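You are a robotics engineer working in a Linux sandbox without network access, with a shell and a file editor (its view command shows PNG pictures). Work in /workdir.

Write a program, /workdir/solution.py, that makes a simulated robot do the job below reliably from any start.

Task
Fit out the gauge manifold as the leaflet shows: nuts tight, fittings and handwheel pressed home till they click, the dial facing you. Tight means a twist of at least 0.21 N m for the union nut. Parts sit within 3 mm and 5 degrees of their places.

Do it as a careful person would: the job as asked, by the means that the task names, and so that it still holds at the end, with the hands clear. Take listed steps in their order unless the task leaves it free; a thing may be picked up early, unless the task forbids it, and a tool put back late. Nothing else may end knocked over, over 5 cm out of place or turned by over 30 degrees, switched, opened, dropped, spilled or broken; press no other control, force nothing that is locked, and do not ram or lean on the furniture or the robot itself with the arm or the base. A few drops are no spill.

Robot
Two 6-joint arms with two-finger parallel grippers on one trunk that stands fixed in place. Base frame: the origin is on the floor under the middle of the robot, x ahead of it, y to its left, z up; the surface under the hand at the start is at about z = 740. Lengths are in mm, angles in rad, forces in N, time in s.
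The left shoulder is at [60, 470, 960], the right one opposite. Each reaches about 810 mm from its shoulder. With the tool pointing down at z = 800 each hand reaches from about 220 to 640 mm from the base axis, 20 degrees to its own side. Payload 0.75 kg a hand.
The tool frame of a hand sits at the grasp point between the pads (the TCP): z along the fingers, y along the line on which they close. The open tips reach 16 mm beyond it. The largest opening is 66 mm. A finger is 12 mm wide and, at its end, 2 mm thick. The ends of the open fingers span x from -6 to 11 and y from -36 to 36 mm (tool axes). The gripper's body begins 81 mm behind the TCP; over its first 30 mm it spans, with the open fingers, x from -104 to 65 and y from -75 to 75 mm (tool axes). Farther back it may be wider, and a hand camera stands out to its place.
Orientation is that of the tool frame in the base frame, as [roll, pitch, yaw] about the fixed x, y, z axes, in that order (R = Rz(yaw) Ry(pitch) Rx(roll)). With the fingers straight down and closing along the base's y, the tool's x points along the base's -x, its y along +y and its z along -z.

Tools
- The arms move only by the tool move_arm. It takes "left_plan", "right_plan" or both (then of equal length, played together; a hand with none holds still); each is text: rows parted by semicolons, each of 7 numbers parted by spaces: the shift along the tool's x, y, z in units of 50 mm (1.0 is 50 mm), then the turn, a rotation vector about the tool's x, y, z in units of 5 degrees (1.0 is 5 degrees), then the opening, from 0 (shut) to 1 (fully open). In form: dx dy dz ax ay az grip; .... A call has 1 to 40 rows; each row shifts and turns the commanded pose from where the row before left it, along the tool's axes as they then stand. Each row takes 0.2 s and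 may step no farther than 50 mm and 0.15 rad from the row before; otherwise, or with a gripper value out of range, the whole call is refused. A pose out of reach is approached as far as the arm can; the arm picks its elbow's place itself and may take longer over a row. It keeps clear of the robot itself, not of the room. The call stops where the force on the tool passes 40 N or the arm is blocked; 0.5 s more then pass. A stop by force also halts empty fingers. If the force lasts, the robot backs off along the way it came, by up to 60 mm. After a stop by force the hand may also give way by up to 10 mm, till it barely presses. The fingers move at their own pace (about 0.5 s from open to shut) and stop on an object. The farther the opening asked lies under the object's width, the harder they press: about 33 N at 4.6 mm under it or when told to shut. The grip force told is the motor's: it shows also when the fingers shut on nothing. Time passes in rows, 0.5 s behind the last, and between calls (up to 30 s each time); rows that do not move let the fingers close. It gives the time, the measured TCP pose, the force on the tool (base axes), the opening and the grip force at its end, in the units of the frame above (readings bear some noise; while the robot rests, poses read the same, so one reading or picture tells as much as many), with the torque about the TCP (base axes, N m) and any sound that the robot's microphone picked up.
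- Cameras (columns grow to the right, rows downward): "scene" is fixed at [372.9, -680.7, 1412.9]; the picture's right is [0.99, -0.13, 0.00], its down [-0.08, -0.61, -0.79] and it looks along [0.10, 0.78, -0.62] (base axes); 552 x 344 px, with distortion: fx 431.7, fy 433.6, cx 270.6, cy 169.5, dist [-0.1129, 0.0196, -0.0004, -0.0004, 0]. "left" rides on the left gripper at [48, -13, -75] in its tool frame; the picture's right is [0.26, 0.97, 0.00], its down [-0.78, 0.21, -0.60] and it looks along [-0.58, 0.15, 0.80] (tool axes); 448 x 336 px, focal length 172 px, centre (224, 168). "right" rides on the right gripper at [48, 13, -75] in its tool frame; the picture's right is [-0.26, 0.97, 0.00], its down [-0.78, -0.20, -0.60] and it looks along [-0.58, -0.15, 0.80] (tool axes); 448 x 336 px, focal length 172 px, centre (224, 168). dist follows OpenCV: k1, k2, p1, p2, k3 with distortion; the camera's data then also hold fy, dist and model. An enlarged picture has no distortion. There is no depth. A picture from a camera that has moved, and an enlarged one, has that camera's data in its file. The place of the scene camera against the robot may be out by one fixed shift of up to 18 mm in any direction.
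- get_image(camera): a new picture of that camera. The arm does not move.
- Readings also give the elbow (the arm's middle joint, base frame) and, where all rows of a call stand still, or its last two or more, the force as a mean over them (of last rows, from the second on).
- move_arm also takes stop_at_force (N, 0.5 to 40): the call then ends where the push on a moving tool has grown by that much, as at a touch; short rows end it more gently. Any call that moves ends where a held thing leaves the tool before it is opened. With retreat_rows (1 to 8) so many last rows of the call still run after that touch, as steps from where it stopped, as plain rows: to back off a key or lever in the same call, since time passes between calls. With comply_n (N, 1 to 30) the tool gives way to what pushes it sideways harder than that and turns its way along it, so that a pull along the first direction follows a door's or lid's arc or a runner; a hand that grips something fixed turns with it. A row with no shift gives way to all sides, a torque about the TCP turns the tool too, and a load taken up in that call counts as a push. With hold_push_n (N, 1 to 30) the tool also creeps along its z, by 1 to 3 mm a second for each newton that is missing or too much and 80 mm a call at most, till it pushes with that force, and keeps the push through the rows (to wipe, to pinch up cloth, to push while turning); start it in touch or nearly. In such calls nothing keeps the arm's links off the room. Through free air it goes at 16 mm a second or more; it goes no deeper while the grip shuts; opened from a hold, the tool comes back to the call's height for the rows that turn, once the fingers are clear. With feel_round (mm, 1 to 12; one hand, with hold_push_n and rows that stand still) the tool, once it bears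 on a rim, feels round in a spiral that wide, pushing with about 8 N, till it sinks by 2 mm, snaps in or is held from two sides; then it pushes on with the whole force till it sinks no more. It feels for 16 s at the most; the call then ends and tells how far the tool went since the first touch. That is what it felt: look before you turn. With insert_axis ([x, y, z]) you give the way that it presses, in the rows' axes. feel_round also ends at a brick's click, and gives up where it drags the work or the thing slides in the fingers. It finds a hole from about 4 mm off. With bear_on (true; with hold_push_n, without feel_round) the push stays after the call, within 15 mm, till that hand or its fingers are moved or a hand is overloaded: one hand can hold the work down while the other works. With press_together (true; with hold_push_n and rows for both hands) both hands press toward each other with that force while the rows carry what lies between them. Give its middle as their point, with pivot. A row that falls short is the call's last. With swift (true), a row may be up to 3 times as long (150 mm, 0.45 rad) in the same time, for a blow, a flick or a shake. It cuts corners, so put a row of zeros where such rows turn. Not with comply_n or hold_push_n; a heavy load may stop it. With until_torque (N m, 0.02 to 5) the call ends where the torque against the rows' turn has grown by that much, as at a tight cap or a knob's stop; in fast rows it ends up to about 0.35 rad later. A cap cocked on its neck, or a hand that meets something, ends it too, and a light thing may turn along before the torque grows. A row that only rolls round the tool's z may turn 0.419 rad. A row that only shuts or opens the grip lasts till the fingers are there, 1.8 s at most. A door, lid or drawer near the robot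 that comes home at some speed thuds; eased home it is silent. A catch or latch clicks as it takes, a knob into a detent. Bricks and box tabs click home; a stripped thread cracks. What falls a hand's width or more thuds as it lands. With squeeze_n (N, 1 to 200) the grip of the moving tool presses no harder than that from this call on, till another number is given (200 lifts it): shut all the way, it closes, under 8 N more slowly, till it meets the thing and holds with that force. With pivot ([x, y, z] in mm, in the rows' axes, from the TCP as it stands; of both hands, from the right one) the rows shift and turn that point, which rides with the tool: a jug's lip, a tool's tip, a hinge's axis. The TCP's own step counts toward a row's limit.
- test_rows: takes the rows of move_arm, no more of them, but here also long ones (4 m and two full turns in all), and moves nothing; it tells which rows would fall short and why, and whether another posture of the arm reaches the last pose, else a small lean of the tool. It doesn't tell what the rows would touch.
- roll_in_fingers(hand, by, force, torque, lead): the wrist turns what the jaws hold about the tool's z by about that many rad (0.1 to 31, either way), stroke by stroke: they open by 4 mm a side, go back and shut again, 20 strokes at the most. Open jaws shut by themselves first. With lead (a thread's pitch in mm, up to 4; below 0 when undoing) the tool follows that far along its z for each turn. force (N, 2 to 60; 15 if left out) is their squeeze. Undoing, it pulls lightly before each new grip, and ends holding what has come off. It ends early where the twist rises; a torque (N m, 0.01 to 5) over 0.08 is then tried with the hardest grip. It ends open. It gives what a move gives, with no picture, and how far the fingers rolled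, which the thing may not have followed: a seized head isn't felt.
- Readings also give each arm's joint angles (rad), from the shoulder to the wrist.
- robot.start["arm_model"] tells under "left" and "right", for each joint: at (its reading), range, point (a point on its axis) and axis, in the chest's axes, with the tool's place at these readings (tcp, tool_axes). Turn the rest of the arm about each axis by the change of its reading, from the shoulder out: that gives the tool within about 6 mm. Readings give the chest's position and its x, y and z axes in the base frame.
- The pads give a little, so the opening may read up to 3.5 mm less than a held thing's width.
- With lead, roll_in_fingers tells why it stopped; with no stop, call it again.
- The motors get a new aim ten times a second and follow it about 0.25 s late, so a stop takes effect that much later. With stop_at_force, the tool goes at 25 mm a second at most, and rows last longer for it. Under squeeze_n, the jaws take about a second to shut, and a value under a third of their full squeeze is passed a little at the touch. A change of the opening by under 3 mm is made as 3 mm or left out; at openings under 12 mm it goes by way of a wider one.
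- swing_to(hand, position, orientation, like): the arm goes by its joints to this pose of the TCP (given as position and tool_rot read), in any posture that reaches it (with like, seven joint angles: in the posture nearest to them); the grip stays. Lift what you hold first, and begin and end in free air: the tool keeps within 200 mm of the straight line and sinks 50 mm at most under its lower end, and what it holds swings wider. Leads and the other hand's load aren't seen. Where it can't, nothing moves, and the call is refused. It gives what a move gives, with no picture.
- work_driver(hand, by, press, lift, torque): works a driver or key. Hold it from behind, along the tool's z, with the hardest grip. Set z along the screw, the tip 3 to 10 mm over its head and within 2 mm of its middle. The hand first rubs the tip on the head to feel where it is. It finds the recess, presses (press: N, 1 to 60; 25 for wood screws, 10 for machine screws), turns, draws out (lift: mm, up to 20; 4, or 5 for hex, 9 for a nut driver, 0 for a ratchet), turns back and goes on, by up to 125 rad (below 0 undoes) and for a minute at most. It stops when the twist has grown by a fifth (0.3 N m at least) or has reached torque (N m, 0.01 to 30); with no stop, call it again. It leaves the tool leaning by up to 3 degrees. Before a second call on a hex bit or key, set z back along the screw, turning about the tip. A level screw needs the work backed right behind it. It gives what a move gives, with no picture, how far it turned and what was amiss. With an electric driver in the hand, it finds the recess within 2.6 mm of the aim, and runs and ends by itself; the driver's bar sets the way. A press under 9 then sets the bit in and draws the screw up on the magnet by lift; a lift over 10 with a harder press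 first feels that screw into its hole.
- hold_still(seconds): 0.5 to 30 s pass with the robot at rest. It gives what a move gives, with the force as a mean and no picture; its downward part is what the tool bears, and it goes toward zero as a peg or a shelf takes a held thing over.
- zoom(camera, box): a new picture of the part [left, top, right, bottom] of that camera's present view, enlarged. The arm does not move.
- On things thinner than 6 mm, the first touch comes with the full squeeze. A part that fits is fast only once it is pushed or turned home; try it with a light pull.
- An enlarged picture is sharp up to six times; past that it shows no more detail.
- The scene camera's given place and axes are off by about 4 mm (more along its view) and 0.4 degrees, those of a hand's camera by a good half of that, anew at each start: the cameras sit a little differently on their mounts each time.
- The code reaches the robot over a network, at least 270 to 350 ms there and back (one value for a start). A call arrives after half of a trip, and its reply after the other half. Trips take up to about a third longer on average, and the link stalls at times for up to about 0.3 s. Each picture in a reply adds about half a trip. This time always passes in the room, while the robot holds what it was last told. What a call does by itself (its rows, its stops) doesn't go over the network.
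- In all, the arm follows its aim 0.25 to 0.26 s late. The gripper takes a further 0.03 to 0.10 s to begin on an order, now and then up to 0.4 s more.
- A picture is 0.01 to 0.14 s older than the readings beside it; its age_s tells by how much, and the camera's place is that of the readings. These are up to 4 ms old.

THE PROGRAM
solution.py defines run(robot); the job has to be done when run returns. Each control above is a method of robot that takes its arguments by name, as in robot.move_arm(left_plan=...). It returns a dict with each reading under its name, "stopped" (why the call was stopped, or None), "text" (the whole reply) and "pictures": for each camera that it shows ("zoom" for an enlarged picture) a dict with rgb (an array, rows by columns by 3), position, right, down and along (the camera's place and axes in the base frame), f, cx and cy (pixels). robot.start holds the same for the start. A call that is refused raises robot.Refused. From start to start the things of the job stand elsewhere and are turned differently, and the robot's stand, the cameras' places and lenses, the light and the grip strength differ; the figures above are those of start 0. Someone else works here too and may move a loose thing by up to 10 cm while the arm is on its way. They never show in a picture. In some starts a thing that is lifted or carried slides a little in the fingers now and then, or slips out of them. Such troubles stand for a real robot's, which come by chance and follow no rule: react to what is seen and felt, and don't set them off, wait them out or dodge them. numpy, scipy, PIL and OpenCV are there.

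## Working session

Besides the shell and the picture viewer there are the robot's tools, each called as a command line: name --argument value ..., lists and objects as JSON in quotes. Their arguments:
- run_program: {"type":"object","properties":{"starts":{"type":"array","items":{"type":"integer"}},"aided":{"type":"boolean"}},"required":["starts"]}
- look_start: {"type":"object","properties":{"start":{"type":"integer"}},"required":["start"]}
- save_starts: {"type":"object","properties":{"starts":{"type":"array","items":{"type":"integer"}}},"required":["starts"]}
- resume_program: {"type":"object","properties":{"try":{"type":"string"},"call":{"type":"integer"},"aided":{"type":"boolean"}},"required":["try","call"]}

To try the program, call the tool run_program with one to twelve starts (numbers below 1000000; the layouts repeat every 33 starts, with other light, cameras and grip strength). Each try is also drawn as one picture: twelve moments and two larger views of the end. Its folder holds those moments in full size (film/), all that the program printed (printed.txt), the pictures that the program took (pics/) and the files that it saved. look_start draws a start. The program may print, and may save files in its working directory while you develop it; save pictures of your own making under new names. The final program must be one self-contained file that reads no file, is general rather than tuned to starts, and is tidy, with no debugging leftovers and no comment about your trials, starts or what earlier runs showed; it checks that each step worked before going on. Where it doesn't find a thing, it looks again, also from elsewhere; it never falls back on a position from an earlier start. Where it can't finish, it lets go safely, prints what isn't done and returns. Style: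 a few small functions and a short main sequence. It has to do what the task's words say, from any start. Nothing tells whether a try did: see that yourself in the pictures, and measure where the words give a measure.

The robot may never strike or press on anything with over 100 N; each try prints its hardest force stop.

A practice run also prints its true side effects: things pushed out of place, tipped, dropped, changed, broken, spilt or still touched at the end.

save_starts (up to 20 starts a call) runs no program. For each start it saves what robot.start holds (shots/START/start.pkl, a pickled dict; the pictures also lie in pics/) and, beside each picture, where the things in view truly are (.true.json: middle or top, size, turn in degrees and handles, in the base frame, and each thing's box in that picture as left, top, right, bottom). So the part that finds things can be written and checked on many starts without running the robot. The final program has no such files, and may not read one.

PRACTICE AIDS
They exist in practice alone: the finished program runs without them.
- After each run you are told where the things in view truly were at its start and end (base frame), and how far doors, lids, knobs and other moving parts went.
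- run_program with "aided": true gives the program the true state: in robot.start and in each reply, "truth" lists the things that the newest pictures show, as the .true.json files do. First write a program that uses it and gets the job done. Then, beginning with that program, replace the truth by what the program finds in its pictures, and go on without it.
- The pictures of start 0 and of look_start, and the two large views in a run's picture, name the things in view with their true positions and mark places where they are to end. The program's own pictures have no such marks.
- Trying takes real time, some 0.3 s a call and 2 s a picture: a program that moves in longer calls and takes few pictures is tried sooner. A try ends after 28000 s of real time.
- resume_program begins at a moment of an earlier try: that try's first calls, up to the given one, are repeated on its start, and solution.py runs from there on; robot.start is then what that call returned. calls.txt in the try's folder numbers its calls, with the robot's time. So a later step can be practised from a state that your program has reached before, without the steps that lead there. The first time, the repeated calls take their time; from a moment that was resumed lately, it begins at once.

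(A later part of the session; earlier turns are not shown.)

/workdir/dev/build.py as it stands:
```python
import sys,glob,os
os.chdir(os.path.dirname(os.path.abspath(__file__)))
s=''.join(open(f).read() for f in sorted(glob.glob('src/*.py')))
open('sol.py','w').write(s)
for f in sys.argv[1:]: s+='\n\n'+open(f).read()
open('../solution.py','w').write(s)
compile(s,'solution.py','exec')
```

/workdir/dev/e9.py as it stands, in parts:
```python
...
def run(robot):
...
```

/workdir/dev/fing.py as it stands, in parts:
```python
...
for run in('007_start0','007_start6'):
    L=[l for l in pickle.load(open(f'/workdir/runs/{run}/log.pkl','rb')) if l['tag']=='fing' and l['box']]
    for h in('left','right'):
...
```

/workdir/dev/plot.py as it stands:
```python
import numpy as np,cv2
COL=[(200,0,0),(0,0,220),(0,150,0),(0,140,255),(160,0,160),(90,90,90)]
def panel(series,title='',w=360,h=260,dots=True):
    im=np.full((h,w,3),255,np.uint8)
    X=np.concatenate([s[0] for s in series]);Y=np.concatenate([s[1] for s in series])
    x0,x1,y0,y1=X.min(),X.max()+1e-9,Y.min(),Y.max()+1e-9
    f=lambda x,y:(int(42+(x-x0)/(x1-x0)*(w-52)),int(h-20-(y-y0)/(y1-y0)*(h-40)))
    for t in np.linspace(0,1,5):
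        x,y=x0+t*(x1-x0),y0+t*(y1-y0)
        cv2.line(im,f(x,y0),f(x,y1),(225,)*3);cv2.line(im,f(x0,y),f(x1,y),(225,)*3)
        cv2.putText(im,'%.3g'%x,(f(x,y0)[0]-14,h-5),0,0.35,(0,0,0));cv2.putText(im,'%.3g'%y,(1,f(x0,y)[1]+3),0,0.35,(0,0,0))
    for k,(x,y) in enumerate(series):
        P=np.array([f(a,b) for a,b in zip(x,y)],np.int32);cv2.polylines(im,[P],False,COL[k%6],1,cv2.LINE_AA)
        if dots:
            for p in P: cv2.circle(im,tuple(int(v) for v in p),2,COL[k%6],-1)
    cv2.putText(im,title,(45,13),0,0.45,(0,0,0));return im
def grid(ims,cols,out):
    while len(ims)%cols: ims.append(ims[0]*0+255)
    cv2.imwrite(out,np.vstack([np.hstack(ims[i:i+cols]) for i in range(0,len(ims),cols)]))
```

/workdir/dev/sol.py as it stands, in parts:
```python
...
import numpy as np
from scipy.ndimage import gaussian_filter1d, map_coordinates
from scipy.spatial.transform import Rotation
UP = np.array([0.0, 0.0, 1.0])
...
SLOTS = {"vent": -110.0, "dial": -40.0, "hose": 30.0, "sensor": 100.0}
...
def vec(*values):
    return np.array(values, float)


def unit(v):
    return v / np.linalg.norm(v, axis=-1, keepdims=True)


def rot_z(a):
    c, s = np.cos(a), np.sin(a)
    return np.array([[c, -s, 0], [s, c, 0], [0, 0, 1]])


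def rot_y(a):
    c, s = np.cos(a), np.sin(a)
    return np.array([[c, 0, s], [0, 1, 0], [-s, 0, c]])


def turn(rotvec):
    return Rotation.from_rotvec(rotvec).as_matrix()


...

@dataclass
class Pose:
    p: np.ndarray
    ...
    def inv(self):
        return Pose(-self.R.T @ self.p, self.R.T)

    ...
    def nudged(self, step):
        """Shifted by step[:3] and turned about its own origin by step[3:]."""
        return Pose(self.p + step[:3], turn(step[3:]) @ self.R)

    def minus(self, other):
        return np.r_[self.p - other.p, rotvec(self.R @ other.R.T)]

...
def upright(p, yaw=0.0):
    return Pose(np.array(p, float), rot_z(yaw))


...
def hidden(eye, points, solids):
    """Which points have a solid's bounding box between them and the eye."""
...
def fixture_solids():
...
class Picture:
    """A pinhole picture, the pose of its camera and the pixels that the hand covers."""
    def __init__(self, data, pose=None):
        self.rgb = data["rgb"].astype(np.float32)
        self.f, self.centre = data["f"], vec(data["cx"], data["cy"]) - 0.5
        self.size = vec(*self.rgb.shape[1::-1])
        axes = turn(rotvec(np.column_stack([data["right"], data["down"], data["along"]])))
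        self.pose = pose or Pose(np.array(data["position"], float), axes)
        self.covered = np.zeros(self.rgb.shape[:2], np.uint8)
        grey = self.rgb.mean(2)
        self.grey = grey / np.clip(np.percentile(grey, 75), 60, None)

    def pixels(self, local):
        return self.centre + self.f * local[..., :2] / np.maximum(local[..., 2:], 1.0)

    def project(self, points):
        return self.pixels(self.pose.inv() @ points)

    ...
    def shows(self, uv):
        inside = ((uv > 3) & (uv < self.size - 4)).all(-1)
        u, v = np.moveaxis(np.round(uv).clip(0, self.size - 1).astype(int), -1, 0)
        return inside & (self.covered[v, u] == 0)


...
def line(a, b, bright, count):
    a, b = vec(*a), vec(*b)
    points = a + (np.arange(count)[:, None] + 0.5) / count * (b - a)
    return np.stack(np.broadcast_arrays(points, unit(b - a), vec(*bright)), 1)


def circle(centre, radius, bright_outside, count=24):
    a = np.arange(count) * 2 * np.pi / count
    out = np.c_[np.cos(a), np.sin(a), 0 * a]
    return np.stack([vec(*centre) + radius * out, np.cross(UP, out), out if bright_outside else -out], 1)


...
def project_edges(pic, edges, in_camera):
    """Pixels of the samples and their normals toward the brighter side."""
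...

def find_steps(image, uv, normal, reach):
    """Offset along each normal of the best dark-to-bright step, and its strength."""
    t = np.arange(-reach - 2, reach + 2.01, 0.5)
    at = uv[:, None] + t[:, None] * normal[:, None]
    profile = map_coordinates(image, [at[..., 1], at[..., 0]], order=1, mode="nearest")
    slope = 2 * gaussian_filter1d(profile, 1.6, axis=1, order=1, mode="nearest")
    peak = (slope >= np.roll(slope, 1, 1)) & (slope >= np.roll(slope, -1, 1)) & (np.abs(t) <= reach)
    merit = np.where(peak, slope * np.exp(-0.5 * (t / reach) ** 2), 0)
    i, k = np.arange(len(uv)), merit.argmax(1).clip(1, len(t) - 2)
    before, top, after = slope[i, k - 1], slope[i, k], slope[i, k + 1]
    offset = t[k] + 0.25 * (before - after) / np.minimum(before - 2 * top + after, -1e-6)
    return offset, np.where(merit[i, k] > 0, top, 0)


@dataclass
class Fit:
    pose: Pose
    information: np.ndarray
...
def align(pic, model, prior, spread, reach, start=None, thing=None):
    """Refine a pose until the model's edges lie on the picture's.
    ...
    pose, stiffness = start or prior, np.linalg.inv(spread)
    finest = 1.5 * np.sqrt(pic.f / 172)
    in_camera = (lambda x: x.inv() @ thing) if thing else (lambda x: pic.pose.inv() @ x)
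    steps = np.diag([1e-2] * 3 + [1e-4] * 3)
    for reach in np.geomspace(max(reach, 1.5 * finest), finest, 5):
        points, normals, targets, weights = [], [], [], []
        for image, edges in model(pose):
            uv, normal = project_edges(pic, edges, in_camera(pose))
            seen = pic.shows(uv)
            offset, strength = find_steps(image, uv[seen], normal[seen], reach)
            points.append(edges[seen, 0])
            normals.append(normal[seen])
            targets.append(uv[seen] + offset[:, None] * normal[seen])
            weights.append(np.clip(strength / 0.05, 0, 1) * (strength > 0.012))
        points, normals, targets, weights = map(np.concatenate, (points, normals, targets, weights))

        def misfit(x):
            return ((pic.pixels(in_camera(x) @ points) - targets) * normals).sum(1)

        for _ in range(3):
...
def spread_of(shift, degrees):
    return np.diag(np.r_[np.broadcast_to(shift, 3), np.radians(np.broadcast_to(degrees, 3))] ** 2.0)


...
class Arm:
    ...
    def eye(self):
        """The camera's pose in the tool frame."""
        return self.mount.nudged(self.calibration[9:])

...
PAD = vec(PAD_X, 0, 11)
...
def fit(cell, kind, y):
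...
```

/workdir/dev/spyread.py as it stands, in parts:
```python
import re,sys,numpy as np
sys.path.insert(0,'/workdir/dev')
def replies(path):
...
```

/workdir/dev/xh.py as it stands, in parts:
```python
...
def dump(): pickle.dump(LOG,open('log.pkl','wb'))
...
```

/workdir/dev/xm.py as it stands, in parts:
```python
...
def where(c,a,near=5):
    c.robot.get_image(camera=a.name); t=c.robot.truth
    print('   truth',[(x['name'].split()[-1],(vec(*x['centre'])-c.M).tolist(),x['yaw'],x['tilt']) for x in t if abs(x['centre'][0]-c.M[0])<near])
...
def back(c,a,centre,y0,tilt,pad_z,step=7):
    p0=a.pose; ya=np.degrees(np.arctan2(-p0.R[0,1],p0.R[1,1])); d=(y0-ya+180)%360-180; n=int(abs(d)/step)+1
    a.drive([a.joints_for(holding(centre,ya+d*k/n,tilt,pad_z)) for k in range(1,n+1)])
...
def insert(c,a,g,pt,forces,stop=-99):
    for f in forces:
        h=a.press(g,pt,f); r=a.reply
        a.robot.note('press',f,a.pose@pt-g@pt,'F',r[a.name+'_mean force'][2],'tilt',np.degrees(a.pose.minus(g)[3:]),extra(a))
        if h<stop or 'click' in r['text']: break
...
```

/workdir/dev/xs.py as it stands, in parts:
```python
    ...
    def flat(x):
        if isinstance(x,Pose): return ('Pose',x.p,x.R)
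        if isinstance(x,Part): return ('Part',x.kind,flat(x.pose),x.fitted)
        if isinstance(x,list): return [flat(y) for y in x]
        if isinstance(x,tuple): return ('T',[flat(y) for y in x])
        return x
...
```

View /tmp/a.png

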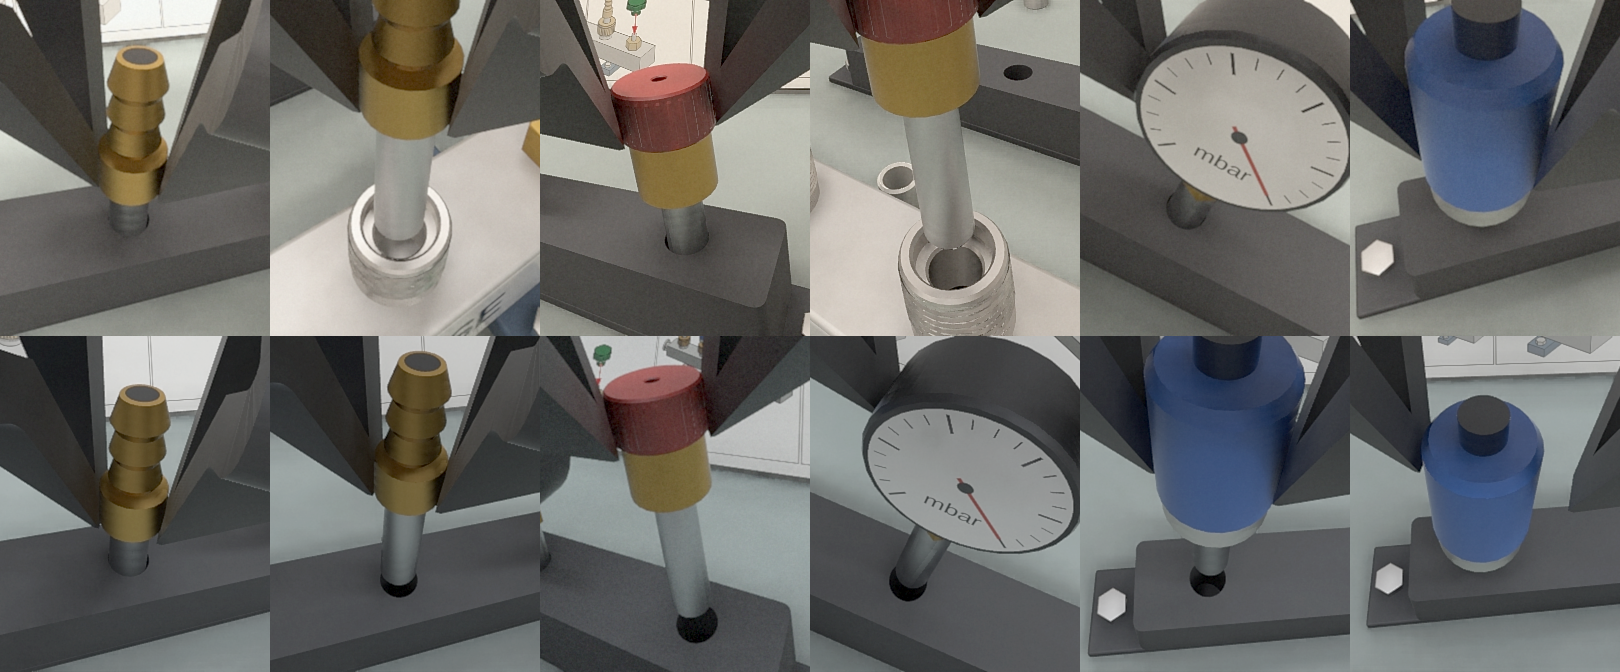

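```bash
cd /workdir/dev; python3 - <<'E'
s=open('src/20_vision.py').read()
old=s[s.index('def find_steps'):s.index('@dataclass\nclass Fit')]
new='''def find_steps(image, uv, normal, reach):
    """Offset along each normal of the best step (dark to bright, or any change of colour), and its strength."""
    t = np.arange(-reach - 2, reach + 2.01, 0.5)
    at = (uv[:, None] + t[:, None] * normal[:, None]).astype(np.float32)
    profile = cv2.remap(image, at, None, cv2.INTER_LINEAR, borderMode=cv2.BORDER_REPLICATE)
    slope = 2 * gaussian_filter1d(profile, 1.6, axis=1, order=1, mode="nearest")
    if image.ndim == 3:
        slope = np.linalg.norm(slope, axis=2)
    peak = (slope >= np.roll(slope, 1, 1)) & (slope >= np.roll(slope, -1, 1)) & (np.abs(t) <= reach)
    merit = np.where(peak, slope * np.exp(-0.5 * (t / reach) ** 2), 0)
    i, k = np.arange(len(uv)), merit.argmax(1).clip(1, len(t) - 2)
    before, top, after = slope[i, k - 1], slope[i, k], slope[i, k + 1]
    offset = t[k] + 0.25 * (before - after) / np.minimum(before - 2 * top + after, -1e-6)
    return offset, np.where(merit[i, k] > 0, top, 0)


'''
s=s.replace(old,new)
s=s.replace('''            seen = pic.shows(uv)
            offset''','''            seen = pic.shows(uv)
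            if not seen.any():
                return Fit(pose, np.zeros((6, 6)), 0, 0.0)
            offset''')
s=s.replace('''        self.grey = grey / np.clip(np.percentile(grey, 75), 60, None)
''','''        self.grey = grey / np.clip(np.percentile(grey, 75), 60, None)
        red, green, blue = cv2.split(np.log(cv2.GaussianBlur(self.rgb, (0, 0), 0.7) + 15))
        self.colour = cv2.merge([0.3 * (red + green + blue), red - green, green - blue])
''')
open('src/20_vision.py','w').write(s)
s=open('src/10_geometry.py').read()
s=s.replace("import gaussian_filter1d, map_coordinates","import gaussian_filter1d")
open('src/10_geometry.py','w').write(s)
E
cat > src/25_parts.py <<'E'


# ---------------------------------------------------------------- seeing the parts

# Each part as a body of revolution: heights over its foot and radii; then the rings on its end faces.
PROFILES = {
    "ferrule": ([(0, 8), (12, 8)], [(0, 6.1), (12, 6.1)]),
    "nut": ([(0, 16), (18.5, 16)], [(0, 12.3), (18.5, 7.5)]),
    "handwheel": ([(0, 8), (14, 8), (14, 16), (24, 16)], []),
    "hose": ([(0, 6), (38, 6), (38, 9), (48, 9), (51, 6), (53, 6), (53, 7), (61, 5.5), (61, 7), (69, 5.5), (69, 7), (78, 5)], []),
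    "vent": ([(0, 6), (38, 6), (38, 11), (56, 11), (56, 12.5), (70, 12.5)], []),
    "sensor": ([(0, 6), (38, 6), (38, 14), (46, 14), (46, 15), (84, 15), (88, 12), (88, 6), (96, 6)], []),
    "dial": ([(0, 6), (38, 6)], []),
}
DIAL_CASE = Pose(vec(-11, 0, 71.5), rot_y(np.pi / 2)), [(0, 24.5), (22, 24.5)], [(0, 22.8)]


def bodies(kind):
    return [(upright([0, 0, 0]), *PROFILES[kind])] + [DIAL_CASE] * (kind == "dial")


def body_edges(profile, rings, eye):
    """Rings and outlines of a body of revolution, with the eye in its frame."""
    edges = [circle((0, 0, z), r, True, int(14 + 2 * r)) for z, r in profile + rings]
    for (z0, r0), (z1, r1) in zip(profile, profile[1:]):
        if z1 - z0 > 5:
            level = (r0 + (r1 - r0) * (eye[2] - z0) / (z1 - z0)) / (np.hypot(*eye[:2]) + 1e-6)
            for side in (-1, 1) * int(abs(level) < 1):
                out = rot_z(np.arctan2(eye[1], eye[0]) + side * np.arccos(level))[:, 0]
                edges.append(line(r0 * out + z0 * UP, r1 * out + z1 * UP, out, int((z1 - z0) / 2.5)))
    return np.concatenate(edges)


def part_edges(kind, eye):
    """The edges of a part that an eye at this place in its frame can see."""
    edges = []
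    for frame, profile, rings in bodies(kind):
        local = body_edges(profile, rings, frame.inv() @ eye) @ frame.R.T
        local[:, 0] += frame.p
        edges.append(local)
    edges = np.concatenate(edges)
    rays = edges[:, :1] + np.r_[0.6, np.arange(2, 80, 2)][:, None] * unit(eye - edges[:, :1])
    for frame, profile, _ in bodies(kind):
        local = frame.inv() @ rays
        inside = np.hypot(local[..., 0], local[..., 1]) < np.interp(local[..., 2], *np.transpose(profile), 0, 0) - 0.1
        edges, rays = edges[~inside.any(1)], rays[~inside.any(1)]
    return edges


def orientation_field(colour, blur):
    """Twice the direction of the colour's gradient, as a complex number that fades where it is flat."""
    gradient = cv2.Sobel(colour, cv2.CV_32F, 1, 0) / 8 + 1j * cv2.Sobel(colour, cv2.CV_32F, 0, 1) / 8
    doubled, power = (gradient ** 2).sum(2), (np.abs(gradient) ** 2).sum(2)
    real, imaginary, power = cv2.split(cv2.GaussianBlur(np.dstack([doubled.real, doubled.imag, power]), (0, 0), blur))
    return (real + 1j * imaginary) / (power + 0.03 ** 2)


DRAWS = np.random.default_rng(0).normal(size=(3000, 6)) * np.linspace(0, 1, 3000)[:, None] ** 0.25 * 1.4


def locate_part(pic, kind, prior, spread, solids=None):
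    """Fit a part's pose to the picture, searching as widely as the spread of the prior allows."""
    def model(pose):
        edges = part_edges(kind, pose.inv() @ pic.pose.p)
        if solids is not None:
            edges = edges[~hidden(pic.pose.p, pose @ edges[:, 0], solids)]
        return [(pic.colour, edges)]

    edges, scale = model(prior)[0][1], pic.f / np.linalg.norm(prior.p - pic.pose.p)
    _, normal = project_edges(pic, edges, pic.pose.inv() @ prior)
    blur = max(1.0, 0.5 * scale)
    field = orientation_field(pic.colour, blur)
    steps = DRAWS @ np.linalg.cholesky(spread).T
    points = prior.p + steps[:, None, :3] + edges[:, 0] @ (turn(steps[:, 3:]) @ prior.R).transpose(0, 2, 1)
    uv = pic.project(points)
    u, v = np.moveaxis(np.round(uv).clip(0, pic.size - 1).astype(int), -1, 0)
    score = ((field[v, u] * (normal @ [1, -1j]) ** 2).real * pic.shows(uv)).sum(1) - 0.5 * (DRAWS ** 2).sum(1)
    fits = []
    for _ in range(3):
        best = score.argmax()
        fits.append(align(pic, model, prior, spread, 2.5 * blur, prior.nudged(steps[best])))
        score[np.abs(uv - uv[best]).max((1, 2), initial=0) < 4 * blur] = -np.inf
    return max(fits, key=lambda fit: fit.found * fit.share)


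def spread_about(point, pose, shift, degrees):
    """The spread of a pose that may shift, and turn about a point in its frame."""
    lever = np.eye(6)
    lever[:3, 3:] = np.cross(np.eye(3), -pose.R @ point).T
    return lever @ spread_of(shift, degrees) @ lever.T
E
cat > vis.py <<'E'
import pickle,cv2,numpy as np,sys
sys.path.insert(0,'/workdir/dev')
from sol import *
import sol
from plot import grid
np.set_printoptions(precision=2,suppress=True,linewidth=170)
def load(run): return [l for l in pickle.load(open(f'/workdir/runs/{run}/log.pkl','rb')) if 'pic' in l]
def topic(d):
    p=Picture(dict(rgb=d['rgb'],f=d['f'],cx=d['centre'][0]+.5,cy=d['centre'][1]+.5,right=d['R'][:,0],down=d['R'][:,1],along=d['R'][:,2],position=d['p']))
    p.covered=d['covered']; return p
def draw(pic,items,text='',s=1.0,crop=None,rot=True):
    im=(255*(pic.rgb[...,::-1]/255.)**0.7).astype(np.uint8); im=cv2.resize(im,None,fx=s,fy=s,interpolation=cv2.INTER_AREA if s<1 else cv2.INTER_CUBIC)
    for kind,pose,col in items:
        e=part_edges(kind,pose.inv()@pic.pose.p); uv=pic.project(pose@e[:,0]); uv=uv[pic.shows(uv)]
        for u,v in (uv+.5)*s-.5: cv2.circle(im,(int(u*16),int(v*16)),14,col,-1,cv2.LINE_AA,4)
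    if rot: im=cv2.rotate(im,cv2.ROTATE_180)
    if crop: im=im[:,int(crop[0]*s):int(crop[1]*s)].copy()
    cv2.putText(im,text,(3,12),0,0.42,(0,255,255)); return im
NAMES={'nozzle':'hose','fitting':'vent','gauge':'dial'}
def kind_of(n): n=n.split()[-1]; return NAMES.get(n,n)
E
python3 build.py
cat > t_fit.py <<'E'
from vis import *
import time
ims=[];out=[]
for run in('027_start0','027_start3','027_start7'):
    for i,l in enumerate(load(run)):
        if 'kind' not in l or l['tag'].startswith('in '): continue
        k=l['kind']; pic=topic(l['pic']); tool=Pose(*l['tool']); t0=time.time()
        if 'grasp' in l and not l['tag'].startswith('grip'):
            prior=tool@Pose(*l['grasp']); sp=spread_about(prior.inv()@(tool@PAD),prior,1.2,[3.5,3.5,3 if k=='dial' else .1])
        else:
            prior=upright([110,SLOTS[k],4]); sp=spread_about(UP*10,prior,[.7,.7,.4],[2,2,6 if k=='dial' else .1])
        f=locate_part(pic,k,prior,sp,fixture_solids())
        out.append((run,i,l['tag'],k,prior,sp,f.pose,l['pic']))
        if l['tag'].split()[0] in('over','out','near'):
            ims.append(draw(pic,[(k,f.pose,(0,255,0))],f"{l['tag']} {f.found} {f.share:.2f}",0.8,(100,350)))
            print(run,l['tag'],f.found,round(f.share,2),f.pose.p-prior.p,np.degrees(f.pose.minus(prior)[3:]),round(time.time()-t0,2)) if run[-1]=='0' else 0
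pickle.dump(out,open('/tmp/fits.pkl','wb'))
grid(ims[:24],8,'/tmp/a.png')
E
python3 t_fit.py
```

```text
027_start0 over hose 123 0.78 [-0.91  0.03  0.58] [ 1.27  3.59 -0.  ] 0.17
027_start0 out hose 103 0.76 [ 2.11 -1.41  1.7 ] [-2.   -0.29 -0.  ] 0.15
027_start0 near hose 64 0.7 [ 1.27 -1.22  2.22] [-1.9  -0.24 -0.  ] 0.14
027_start0 over vent 61 0.6 [ 0.87  0.67 -0.05] [0.13 0.24 0.  ] 0.09
027_start0 out vent 86 0.87 [ 5.29  3.4  -2.39] [ 1.64 -2.23  0.  ] 0.1
027_start0 near vent 64 0.75 [1.57 1.83 0.32] [ 1.17 -0.73  0.  ] 0.1
027_start0 over dial 127 0.74 [ 1.47 -0.78 -0.67] [-3.57 -0.1   0.15] 0.14
027_start0 out dial 85 0.56 [ 1.24  0.39 -0.88] [ 0.59  0.39 -2.24] 0.14
027_start0 near dial 49 0.64 [ 0.82  0.31 -1.09] [0.93 0.93 0.78] 0.13
027_start0 over sensor 132 0.75 [ 1.6  -0.57 -0.06] [-0.49 -0.52 -0.  ] 0.13
027_start0 out sensor 84 0.7 [ 0.93  0.55 -0.3 ] [0.61 0.21 0.  ] 0.14
027_start0 near sensor 68 0.87 [-2.77  3.68  0.8 ] [4.64 4.62 0.  ] 0.14
```

View /tmp/a.png

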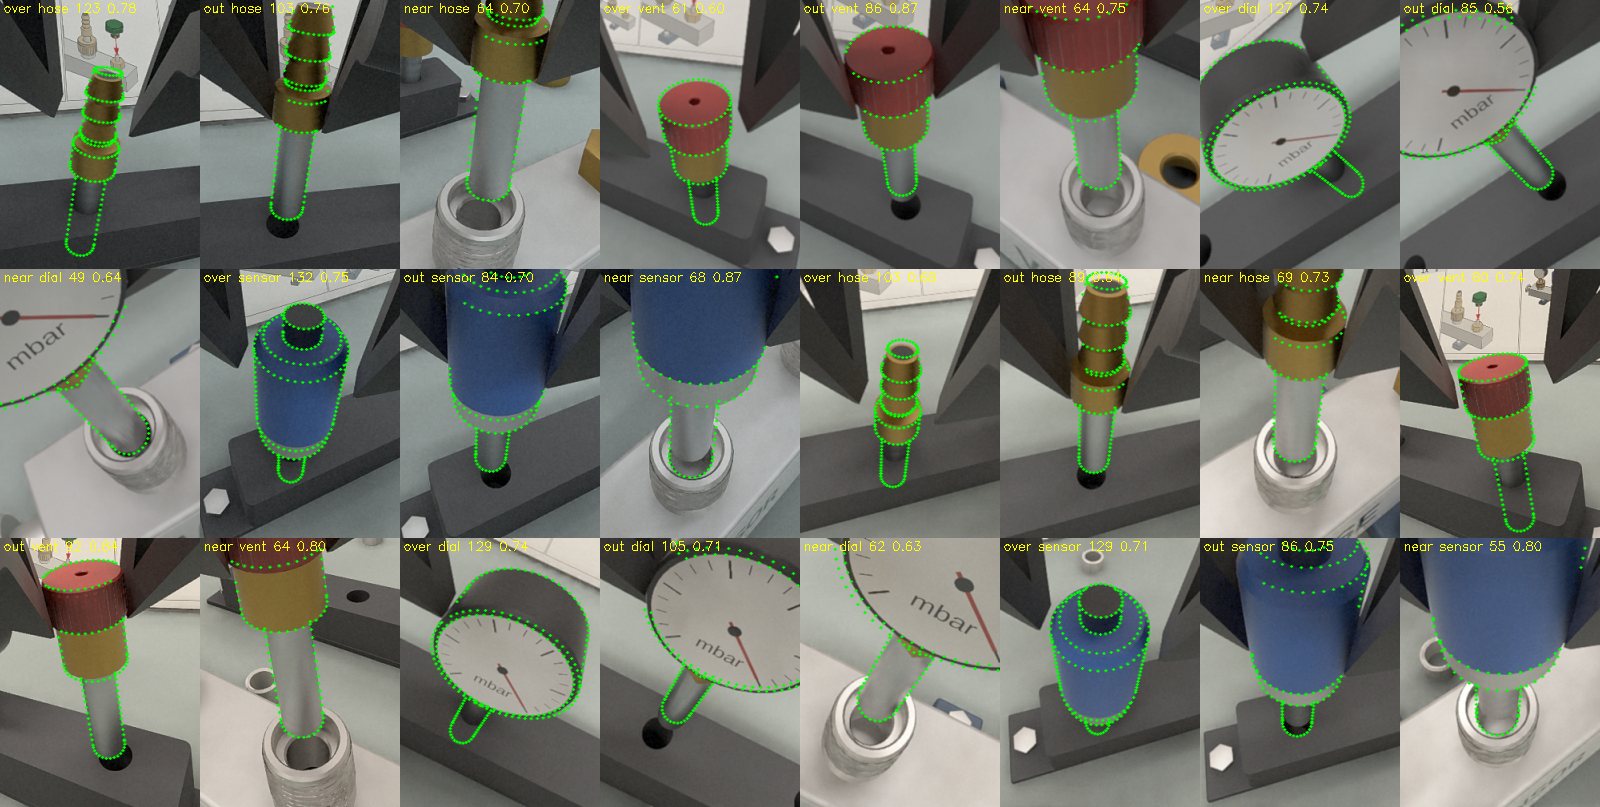

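```bash
cd /workdir/dev; cat > bundle.py <<'E'
from vis import *
from scipy.optimize import least_squares
DEF={
'hose':(dict(rs=6,c=.5,z1=38,r1=9,z2=48,z3=52,r3=6,b1=53,rb=7,b2=61,rt=5.5,b3=69,z4=78,r4=5.3,rh=4),
  lambda p:[(upright([0,0,0]),[(0,p.rs-p.c),(p.c,p.rs),(p.z1,p.rs),(p.z1,p.r1),(p.z2,p.r1),(p.z3,p.r3),(p.b1,p.r3),(p.b1,p.rb),(p.b2,p.rt),(p.b2,p.rb),(p.b3,p.rt),(p.b3,p.rb),(p.z4,p.r4)],[(p.z4,p.rh)])]),
'vent':(dict(rs=6,c=.5,z1=38,r1=11,z2=56,r2=12.5,z3=69,r3=11.5,z4=70),
  lambda p:[(upright([0,0,0]),[(0,p.rs-p.c),(p.c,p.rs),(p.z1,p.rs),(p.z1,p.r1),(p.z2,p.r1),(p.z2,p.r2),(p.z3,p.r2),(p.z4,p.r3)],[])]),
'sensor':(dict(rs=6,c=.5,z1=38,r1=13,z2=46,r2=15,z3=84,r3=12,z4=88,r4=6,z5=96),
  lambda p:[(upright([0,0,0]),[(0,p.rs-p.c),(p.c,p.rs),(p.z1,p.rs),(p.z1,p.r1),(p.z2,p.r1),(p.z2,p.r2),(p.z3,p.r2),(p.z4,p.r3),(p.z4,p.r4),(p.z5,p.r4)],[])]),
'dial':(dict(rs=6,c=.5,z1=38,x=-11,zc=71.5,r=24.5,t=22,rf=22.8),
  lambda p:[(upright([0,0,0]),[(0,p.rs-p.c),(p.c,p.rs),(p.z1,p.rs)],[]),(Pose(vec(p.x,0,p.zc),rot_y(np.pi/2)),[(0,p.r),(p.t,p.r)],[(0,p.rf)])]),
}
class P:
    def __init__(s,k,v): s.__dict__.update(zip(k,v))
def gen(bs,eye):
    out=[]
    for fr,prof,rings in bs:
        e=fr.inv()@eye; E=[circle((0,0,z),r,True,36) for z,r in prof+rings]
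        for (z0,r0),(z1,r1),ok in zip(prof,prof[1:],LONG[len(out)]):
            if ok:
                lv=np.clip((r0+(r1-r0)*(e[2]-z0)/(z1-z0))/np.hypot(*e[:2]),-1,1)
                for s in(-1,1):
                    o=rot_z(np.arctan2(e[1],e[0])+s*np.arccos(lv))[:,0]; E.append(line(r0*o+z0*UP,r1*o+z1*UP,o,ok))
        E=np.concatenate(E)@fr.R.T; E[:,0]+=fr.p; out.append(E)
    return np.concatenate(out)
def vis(bs,E,eye):
    rays=E[:,:1]+np.r_[.6,np.arange(2,80,2)][:,None]*unit(eye-E[:,:1]); ok=np.ones(len(E),bool)
    for fr,prof,_ in bs:
        l=fr.inv()@rays; z,r=np.transpose(prof); ok&=~(np.hypot(l[...,0],l[...,1])<np.interp(l[...,2],np.maximum.accumulate(z),r,0,0)-.1).any(1)
    return ok
def solve(kind,data,sig=1.0,iters=(5,4,3,2.5,2.5,2.5)):
    global LONG
    d0,fn=DEF[kind]; keys=list(d0); x0=np.array(list(d0.values()),float); x=x0.copy()
    LONG=[[int((b[0]-a[0])/2)*(b[0]-a[0]>5) for a,b in zip(prof,prof[1:])] for _,prof,_ in fn(P(keys,x))]
    poses=[d[2] for d in data]; S=np.array([.05 if k in('rs',) else .2 if k=='c' else sig for k in keys])
    for reach in iters:
        H=np.diag(1/S**2); g=(x0-x)/S**2; back=[]; tot=[]
        for (prior,sp,_,pic),pose in zip(data,poses):
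            bs=fn(P(keys,x)); eye=pose.inv()@pic.pose.p; E=gen(bs,eye); ok=vis(bs,E,eye)&~hidden(pic.pose.p,pose@E[:,0],fixture_solids())
            uv,n=project_edges(pic,E,pic.pose.inv()@pose); ok&=pic.shows(uv); uv,n=uv[ok],n[ok]
            off,st=find_steps(pic.colour,uv,n,reach); w=np.clip(st/.05,0,1)**2*(st>.012)/(1+(off/.7)**2)/1.0**2; tot.append(((np.abs(off)<1)&(st>.0125)).mean())
            f=lambda xx,pp:((pic.project(pp@gen(fn(P(keys,xx)),eye)[ok,0])-uv)*n).sum(1)
            A=np.array([f(x+d,pose)/.01 for d in np.eye(len(x))*.01]).T; B=np.array([f(x,pose.nudged(d))/d.sum() for d in np.diag([1e-2]*3+[1e-4]*3)]).T
            K=np.linalg.inv(sp); BB=np.linalg.inv(B.T@(w[:,None]*B)+K); AB=A.T@(w[:,None]*B); gb=B.T@(w*off)-K@pose.minus(prior)
            H+=A.T@(w[:,None]*A)-AB@BB@AB.T; g+=A.T@(w*off)-AB@BB@gb; back.append((BB,gb,AB))
        dx=np.linalg.solve(H,g); x+=dx; poses=[p.nudged(BB@(gb-AB.T@dx)) for p,(BB,gb,AB) in zip(poses,back)]
    print(kind,len(data),'share %.2f'%np.mean(tot),' '.join('%s=%.2f(%.2f)'%t for t in zip(keys,x,np.sqrt(np.diag(np.linalg.inv(H))))))
    return x,poses
if __name__=='__main__':
    F=pickle.load(open('/tmp/fits.pkl','rb'))
    for kind in sys.argv[1:]:
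        solve(kind,[(f[4],f[5],f[6],topic(f[7])) for f in F if f[3]==kind and not f[2].startswith('near')],iters=(6,5,4,4,3,3,2.5,2.5,2.5,2.5))
E
python3 bundle.py hose vent & python3 bundle.py sensor dial; wait
```

```text
sensor 24 share 0.90 rs=5.87(0.03) c=0.46(0.19) z1=38.97(0.21) r1=14.00(0.04) z2=48.75(0.19) r2=14.96(0.04) z3=84.17(0.18) r3=13.03(0.04) z4=87.33(0.17) r4=5.92(0.02) z5=95.26(0.17)
dial 24 share 0.60 rs=5.91(0.02) c=0.48(0.19) z1=38.15(0.21) x=-11.03(0.28) zc=72.18(0.34) r=24.02(0.12) t=21.14(0.13) rf=22.63(0.11)
hose 24 share 0.75 rs=5.80(0.02) c=0.09(0.07) z1=39.07(0.15) r1=8.91(0.03) z2=51.01(0.15) z3=54.42(0.15) r3=6.92(0.02) b1=54.42(0.15) rb=6.91(0.02) b2=62.53(0.15) rt=4.79(0.06) b3=70.58(0.15) z4=77.87(0.14) r4=4.33(0.03) rh=3.81(0.02)
vent 24 share 0.91 rs=5.80(0.02) c=0.64(0.16) z1=39.54(0.15) r1=10.86(0.02) z2=56.10(0.14) r2=12.44(0.04) z3=68.91(0.14) r3=11.97(0.04) z4=69.59(0.13)
```

```bash
cd /workdir/dev; python3 - <<'E'
s=open('bundle.py').read()
s=s.replace("dict(rs=6,c=.5,z1=38,r1=9,z2=48,z3=52,r3=6,b1=53,rb=7,b2=61,rt=5.5,b3=69,z4=78,r4=5.3,rh=4)","dict(rs=5.85,c=.5,z1=40,r1=8.9,z2=51.5,z3=54,r3=5.5,b1=55,rb=6.9,b2=63,rt=4.8,b3=71,z4=78,r4=5,rh=3.8)")
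s=s.replace("dict(rs=6,c=.5,z1=38,r1=11,z2=56,r2=12.5,z3=69,r3=11.5,z4=70)","dict(rs=5.85,c=.5,z1=40,r1=10.9,z2=56.5,r2=12.5,z3=69.2,r3=12,z4=70)")
s=s.replace("dict(rs=6,c=.5,z1=38,r1=13,z2=46,r2=15,z3=84,r3=12,z4=88,r4=6,z5=96)","dict(rs=5.85,c=.5,z1=40,r1=14,z2=49.5,r2=15,z3=85,r3=13,z4=88,r4=6,z5=96)")
s=s.replace("dict(rs=6,c=.5,z1=38,x=-11,zc=71.5,r=24.5,t=22,rf=22.8)","dict(rs=5.85,c=.5,z1=40,x=-11,zc=72,r=24.4,t=21,rf=22.4,t1=1.5,ra=23.3)").replace("[(0,p.r),(p.t,p.r)]","[(0,p.ra),(p.t1,p.r),(p.t,p.r)]")
s=s.replace("sig=1.0","sig=2.0")
open('bundle.py','w').write(s)
E
python3 bundle.py hose vent & python3 bundle.py sensor dial; wait; python3 - <<'E'
import sys; sys.path.insert(0,'/workdir/dev')
from vis import *
ims=[]
for r,i in(('027_start0',37),('027_start0',43),('027_start7',43),('027_start3',44),('027_start7',17),('027_start3',17)):
    ims.append(draw(topic(load(r)[i]['pic']),[],'',1.5,(60,400)))
grid(ims,3,'/tmp/a.png')
E
```

```text
sensor 24 share 0.89 rs=5.79(0.03) c=0.53(0.19) z1=39.41(0.22) r1=14.03(0.04) z2=49.04(0.20) r2=14.92(0.04) z3=84.40(0.20) r3=12.98(0.04) z4=87.54(0.18) r4=5.89(0.02) z5=95.45(0.18)
dial 24 share 0.84 rs=5.79(0.02) c=0.25(0.15) z1=41.62(0.19) x=-10.73(0.35) zc=71.15(0.40) r=24.65(0.14) t=21.04(0.14) rf=22.54(0.13) t1=2.05(0.03) ra=22.54(0.13)
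hose 24 share 0.78 rs=5.75(0.02) c=0.42(0.18) z1=40.02(0.18) r1=8.75(0.03) z2=52.19(0.17) z3=55.51(0.17) r3=6.80(0.02) b1=55.51(0.17) rb=6.78(0.02) b2=63.65(0.17) rt=4.66(0.06) b3=71.69(0.16) z4=78.49(0.15) r4=3.65(0.02) rh=3.62(0.02)
vent 24 share 0.91 rs=5.76(0.02) c=0.70(0.16) z1=39.62(0.15) r1=10.84(0.02) z2=56.16(0.14) r2=12.42(0.04) z3=68.96(0.14) r3=11.96(0.04) z4=69.64(0.14)
```

View /tmp/a.png

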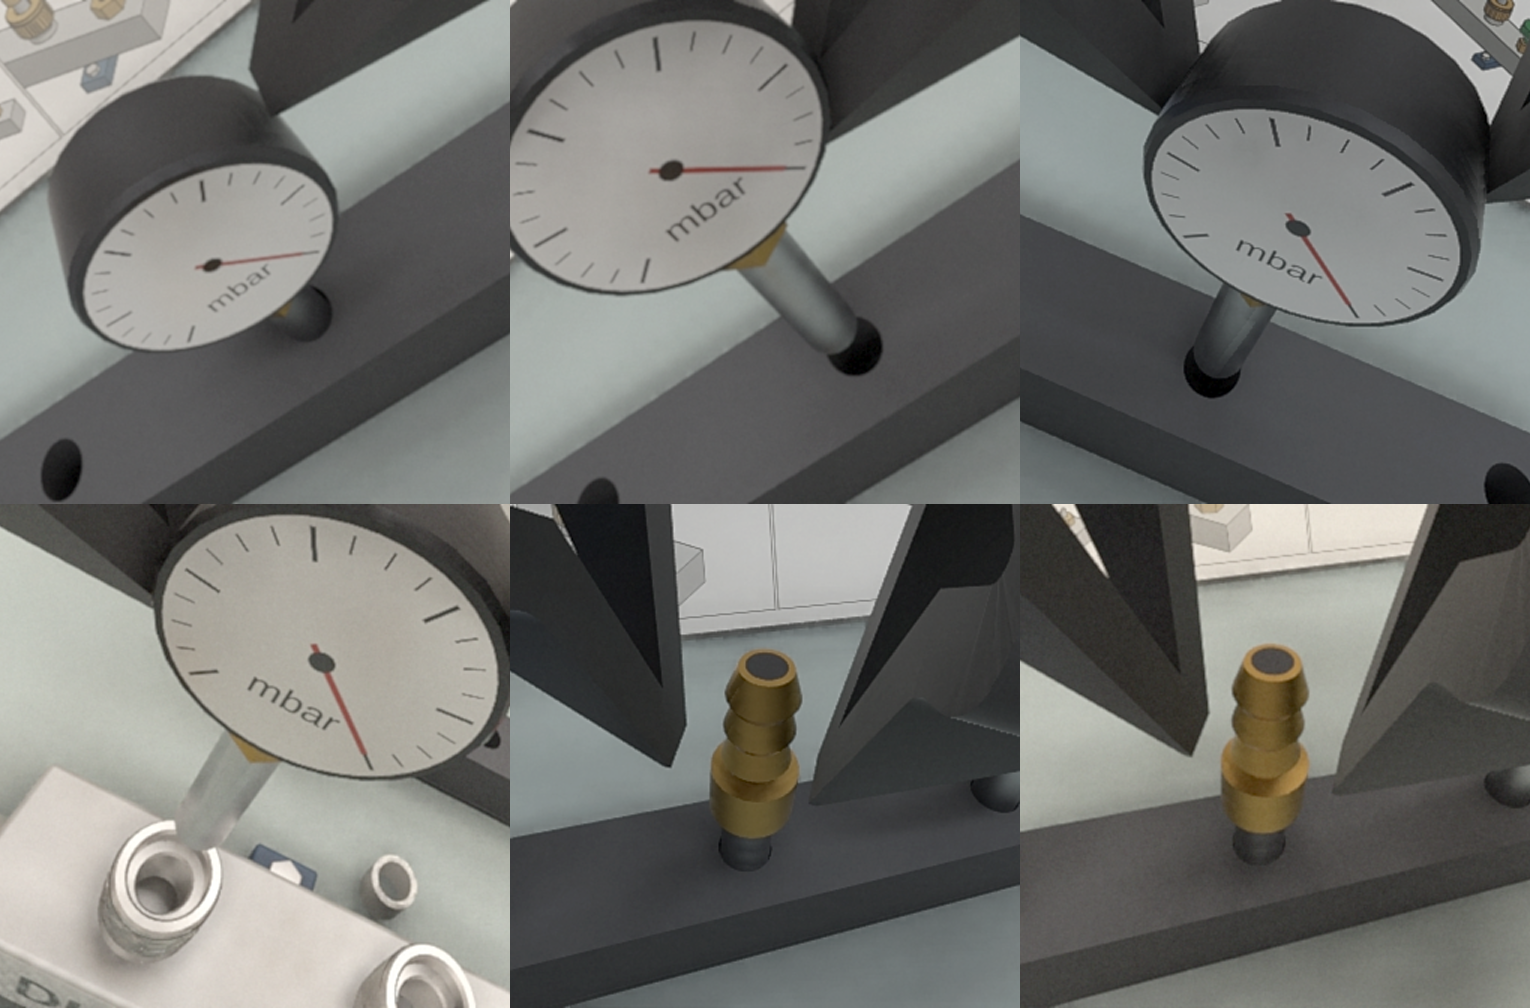

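```bash
cd /workdir/dev; python3 - <<'E'
s=open('src/25_parts.py').read()
a=s.index('    "hose": (['); b=s.index('def bodies')
s=s[:a]+'''    "hose": (STEM + [(39.8, 8.85), (52, 8.85), (55.3, 6.85), (63.4, 5.1), (63.4, 6.85), (71.4, 5.1), (71.4, 6.85),
                     (78.2, 4.7)], [(78.2, 3.7)]),
    "vent": (STEM + [(39.8, 10.9), (56.3, 10.9), (56.3, 12.45), (69.4, 12.35)], []),
    "sensor": (STEM + [(39.8, 14), (49.4, 14), (49.4, 14.95), (84.8, 14.95), (87.9, 13), (87.9, 5.9), (95.8, 5.9)], []),
    "dial": (STEM, []),
}
DIAL_CASE = Pose(vec(-10.7, 0, 71.3), rot_y(np.pi / 2)), [(0, 22.5), (2, 24.6), (21, 24.6)], []


'''+s[b:]
s=s.replace("PROFILES = {","STEM = [(0.5, 5.8), (39.8, 5.8)]\nPROFILES = {")
open('src/25_parts.py','w').write(s)
E
python3 build.py; cat > t_fit.py <<'E'
from vis import *
ims=[];out=[]
for run in('027_start0','027_start3','027_start7'):
    for i,l in enumerate(load(run)):
        if l['tag'].split()[0] not in('out','above','near'): continue
        k=l['kind']; pic=topic(l['pic']); tool=Pose(*l['tool'])
        prior=tool@Pose(*l['grasp']); sp=spread_about(prior.inv()@(tool@PAD),prior,1.2,[3.5,3.5,3 if k=='dial' else .1])
        f=locate_part(pic,k,prior,sp,fixture_solids()); g=tool.inv()@f.pose; C=np.linalg.inv(f.information+np.linalg.inv(sp))
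        print(('\n'+run[-6:]+' '+k+' ' if l['tag'].startswith('out') else '')+'| %d %.2f'%(f.found,f.share),(prior.inv()@f.pose).p.round(1),end=' ')
        if l['tag'].startswith('above'): print(np.sqrt(np.diag(C))[:3].round(1),end=' ')
        ims.append(draw(pic,[(k,f.pose,(0,255,0))],f"{l['tag']} {f.found} {f.share:.2f}",0.7,(100,350)))
grid(ims,9,'/tmp/a.png')
E
python3 t_fit.py
```

```text
start0 hose | 125 0.81 [ 3.3 -1.9 -0.1] | 99 0.85 [ 3.  -1.8  0.1] [0.2 0.1 0.2] | 66 0.87 [ 3.  -1.6  0.2] 
start0 vent | 71 0.72 [ 1.5  1.3 -0.3] | 87 0.89 [1.6 1.3 0. ] [0.1 0.1 0.2] | 74 0.89 [1.3 1.2 0.5] 
start0 dial | 120 0.92 [ 0.6  0.3 -0.3] | 103 0.87 [ 0.7  0.3 -0.2] [0.1 0.1 0.1] | 52 0.78 [-2.1 -0.6  0. ] 
start0 sensor | 102 0.86 [ 0.3  0.9 -0.2] | 100 0.95 [0.3 0.8 0.1] [0.1 0.1 0.3] | 65 0.87 [ 0.4  0.8 -0.1] 
start3 hose | 112 0.77 [-0.5  0.1  0.1] | 101 0.81 [-0.5  0.1  0.4] [0.1 0.1 0.2] | 77 0.91 [-0.4  0.1  0.3] 
start3 vent | 101 0.96 [3.2 2.8 0.3] | 96 0.92 [3.2 2.8 0.4] [0.1 0.1 0.1] | 74 0.94 [2.9 2.6 0.6] 
start3 dial | 116 0.91 [1.3 0.2 0.3] | 100 0.85 [1.6 0.1 0.1] [0.1 0.1 0.2] | 67 0.84 [1.2 0.1 0.6] 
start3 sensor | 98 0.90 [ 0.7 -0.6 -0.6] | 94 0.93 [ 0.8 -0.6 -0.2] [0.1 0.1 0.2] | 61 0.90 [ 0.6 -0.6 -0.1] 
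start7 hose | 118 0.79 [ 1.3 -1.3 -0.2] | 119 0.88 [ 1.4 -1.4 -0. ] [0.1 0.1 0.2] | 77 0.91 [ 1.4 -1.4  0.1] 
start7 vent | 89 0.85 [ 2.   1.1 -0.4] | 95 0.90 [ 1.8  1.2 -0.2] [0.1 0.2 0.1] | 74 0.95 [1.4 0.9 0.3] 
start7 dial | 49 0.37 [-5.1  0.1 -0.9] | 53 0.38 [-11.   -1.6  -2.2] [0.2 0.1 0.3] | 57 0.53 [-9.7 -1.6 -2.8] 
start7 sensor | 113 0.93 [ 0.3 -0.5 -1.1] | 101 0.94 [ 0.3 -0.5 -0.7] [0.1 0.1 0.2] | 67 0.93 [ 0.2 -0.5 -0.3] 
```

```bash
cd /workdir/dev; cat > t_x.py <<'E'
from vis import *
ims=[]
L=load('027_start7')
for i in (39,40,41,42,43,44,45):
    l=L[i]; k=l['kind']; pic=topic(l['pic']); tool=Pose(*l['tool']); prior=tool@Pose(*l['grasp']); pose=prior
    for m in(1,2.5,2.5):
        sp=spread_about(prior.inv()@(tool@PAD),pose,1.2*m,vec(3.5,3.5,3)*m)
        f=locate_part(pic,k,pose,sp,fixture_solids()); print(l['tag'],m,f.found,round(f.share,2),(prior.inv()@f.pose).p,np.degrees(f.pose.minus(prior)[3:]),[t[2:] for t in l['truth'] if 'dial' in t[0]] if m==1 else '')
        if f.share>.7: break
        if m>1: pose=f.pose
    ims.append(draw(pic,[(k,f.pose,(0,255,0))],f"{l['tag']} {f.found} {f.share:.2f}",0.8,(50,400)))
grid(ims,4,'/tmp/a.png')
E
python3 t_x.py
```

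```text
steps dial 1 99 0.94 [ 1.51  0.29 -0.33] [-0.21 -1.93  0.32] [(-90.0, 1)]
smooth dial 1 99 0.92 [ 2.35  0.11 -0.13] [-0.84 -2.25  0.3 ] [(-90.0, 2)]
light dial 1 106 0.91 [ 0.31 -0.08 -0.47] [-0.1  -0.26  0.44] [(-90.0, 0)]
lightsmooth dial 1 107 0.94 [ 2.34 -0.78 -0.52] [-0.17 -2.05  0.87] [(-89.0, 1)]
out dial 1 49 0.37 [-5.1   0.13 -0.86] [0.53 3.96 0.08] [(-91.0, 5)]
out dial 2.5 69 0.49 [-3.72  4.16 -2.65] [ 5.04 -1.63 -0.55] 
out dial 2.5 125 0.83 [ 3.3   2.91 -9.07] [ 4.47 -4.73 -0.41] 
above dial 1 53 0.38 [-10.98  -1.61  -2.19] [-0.58  5.68 -1.42] [(-90.0, 5)]
above dial 2.5 59 0.44 [-4.73  3.69 -2.55] [ 4.57 -0.92  1.01] 
above dial 2.5 126 0.88 [ 4.23 -0.41 -9.17] [ 1.82 -5.45 -0.31] 
near dial 1 57 0.53 [-9.65 -1.56 -2.77] [-0.12  4.25 -1.03] [(-91.0, 4)]
near dial 2.5 56 0.54 [-4.3   3.53 -2.51] [ 4.47 -1.62  0.65] 
near dial 2.5 63 0.67 [-3.1  -0.01 -5.2 ] [ 2.46 -1.36 -0.18] 
```

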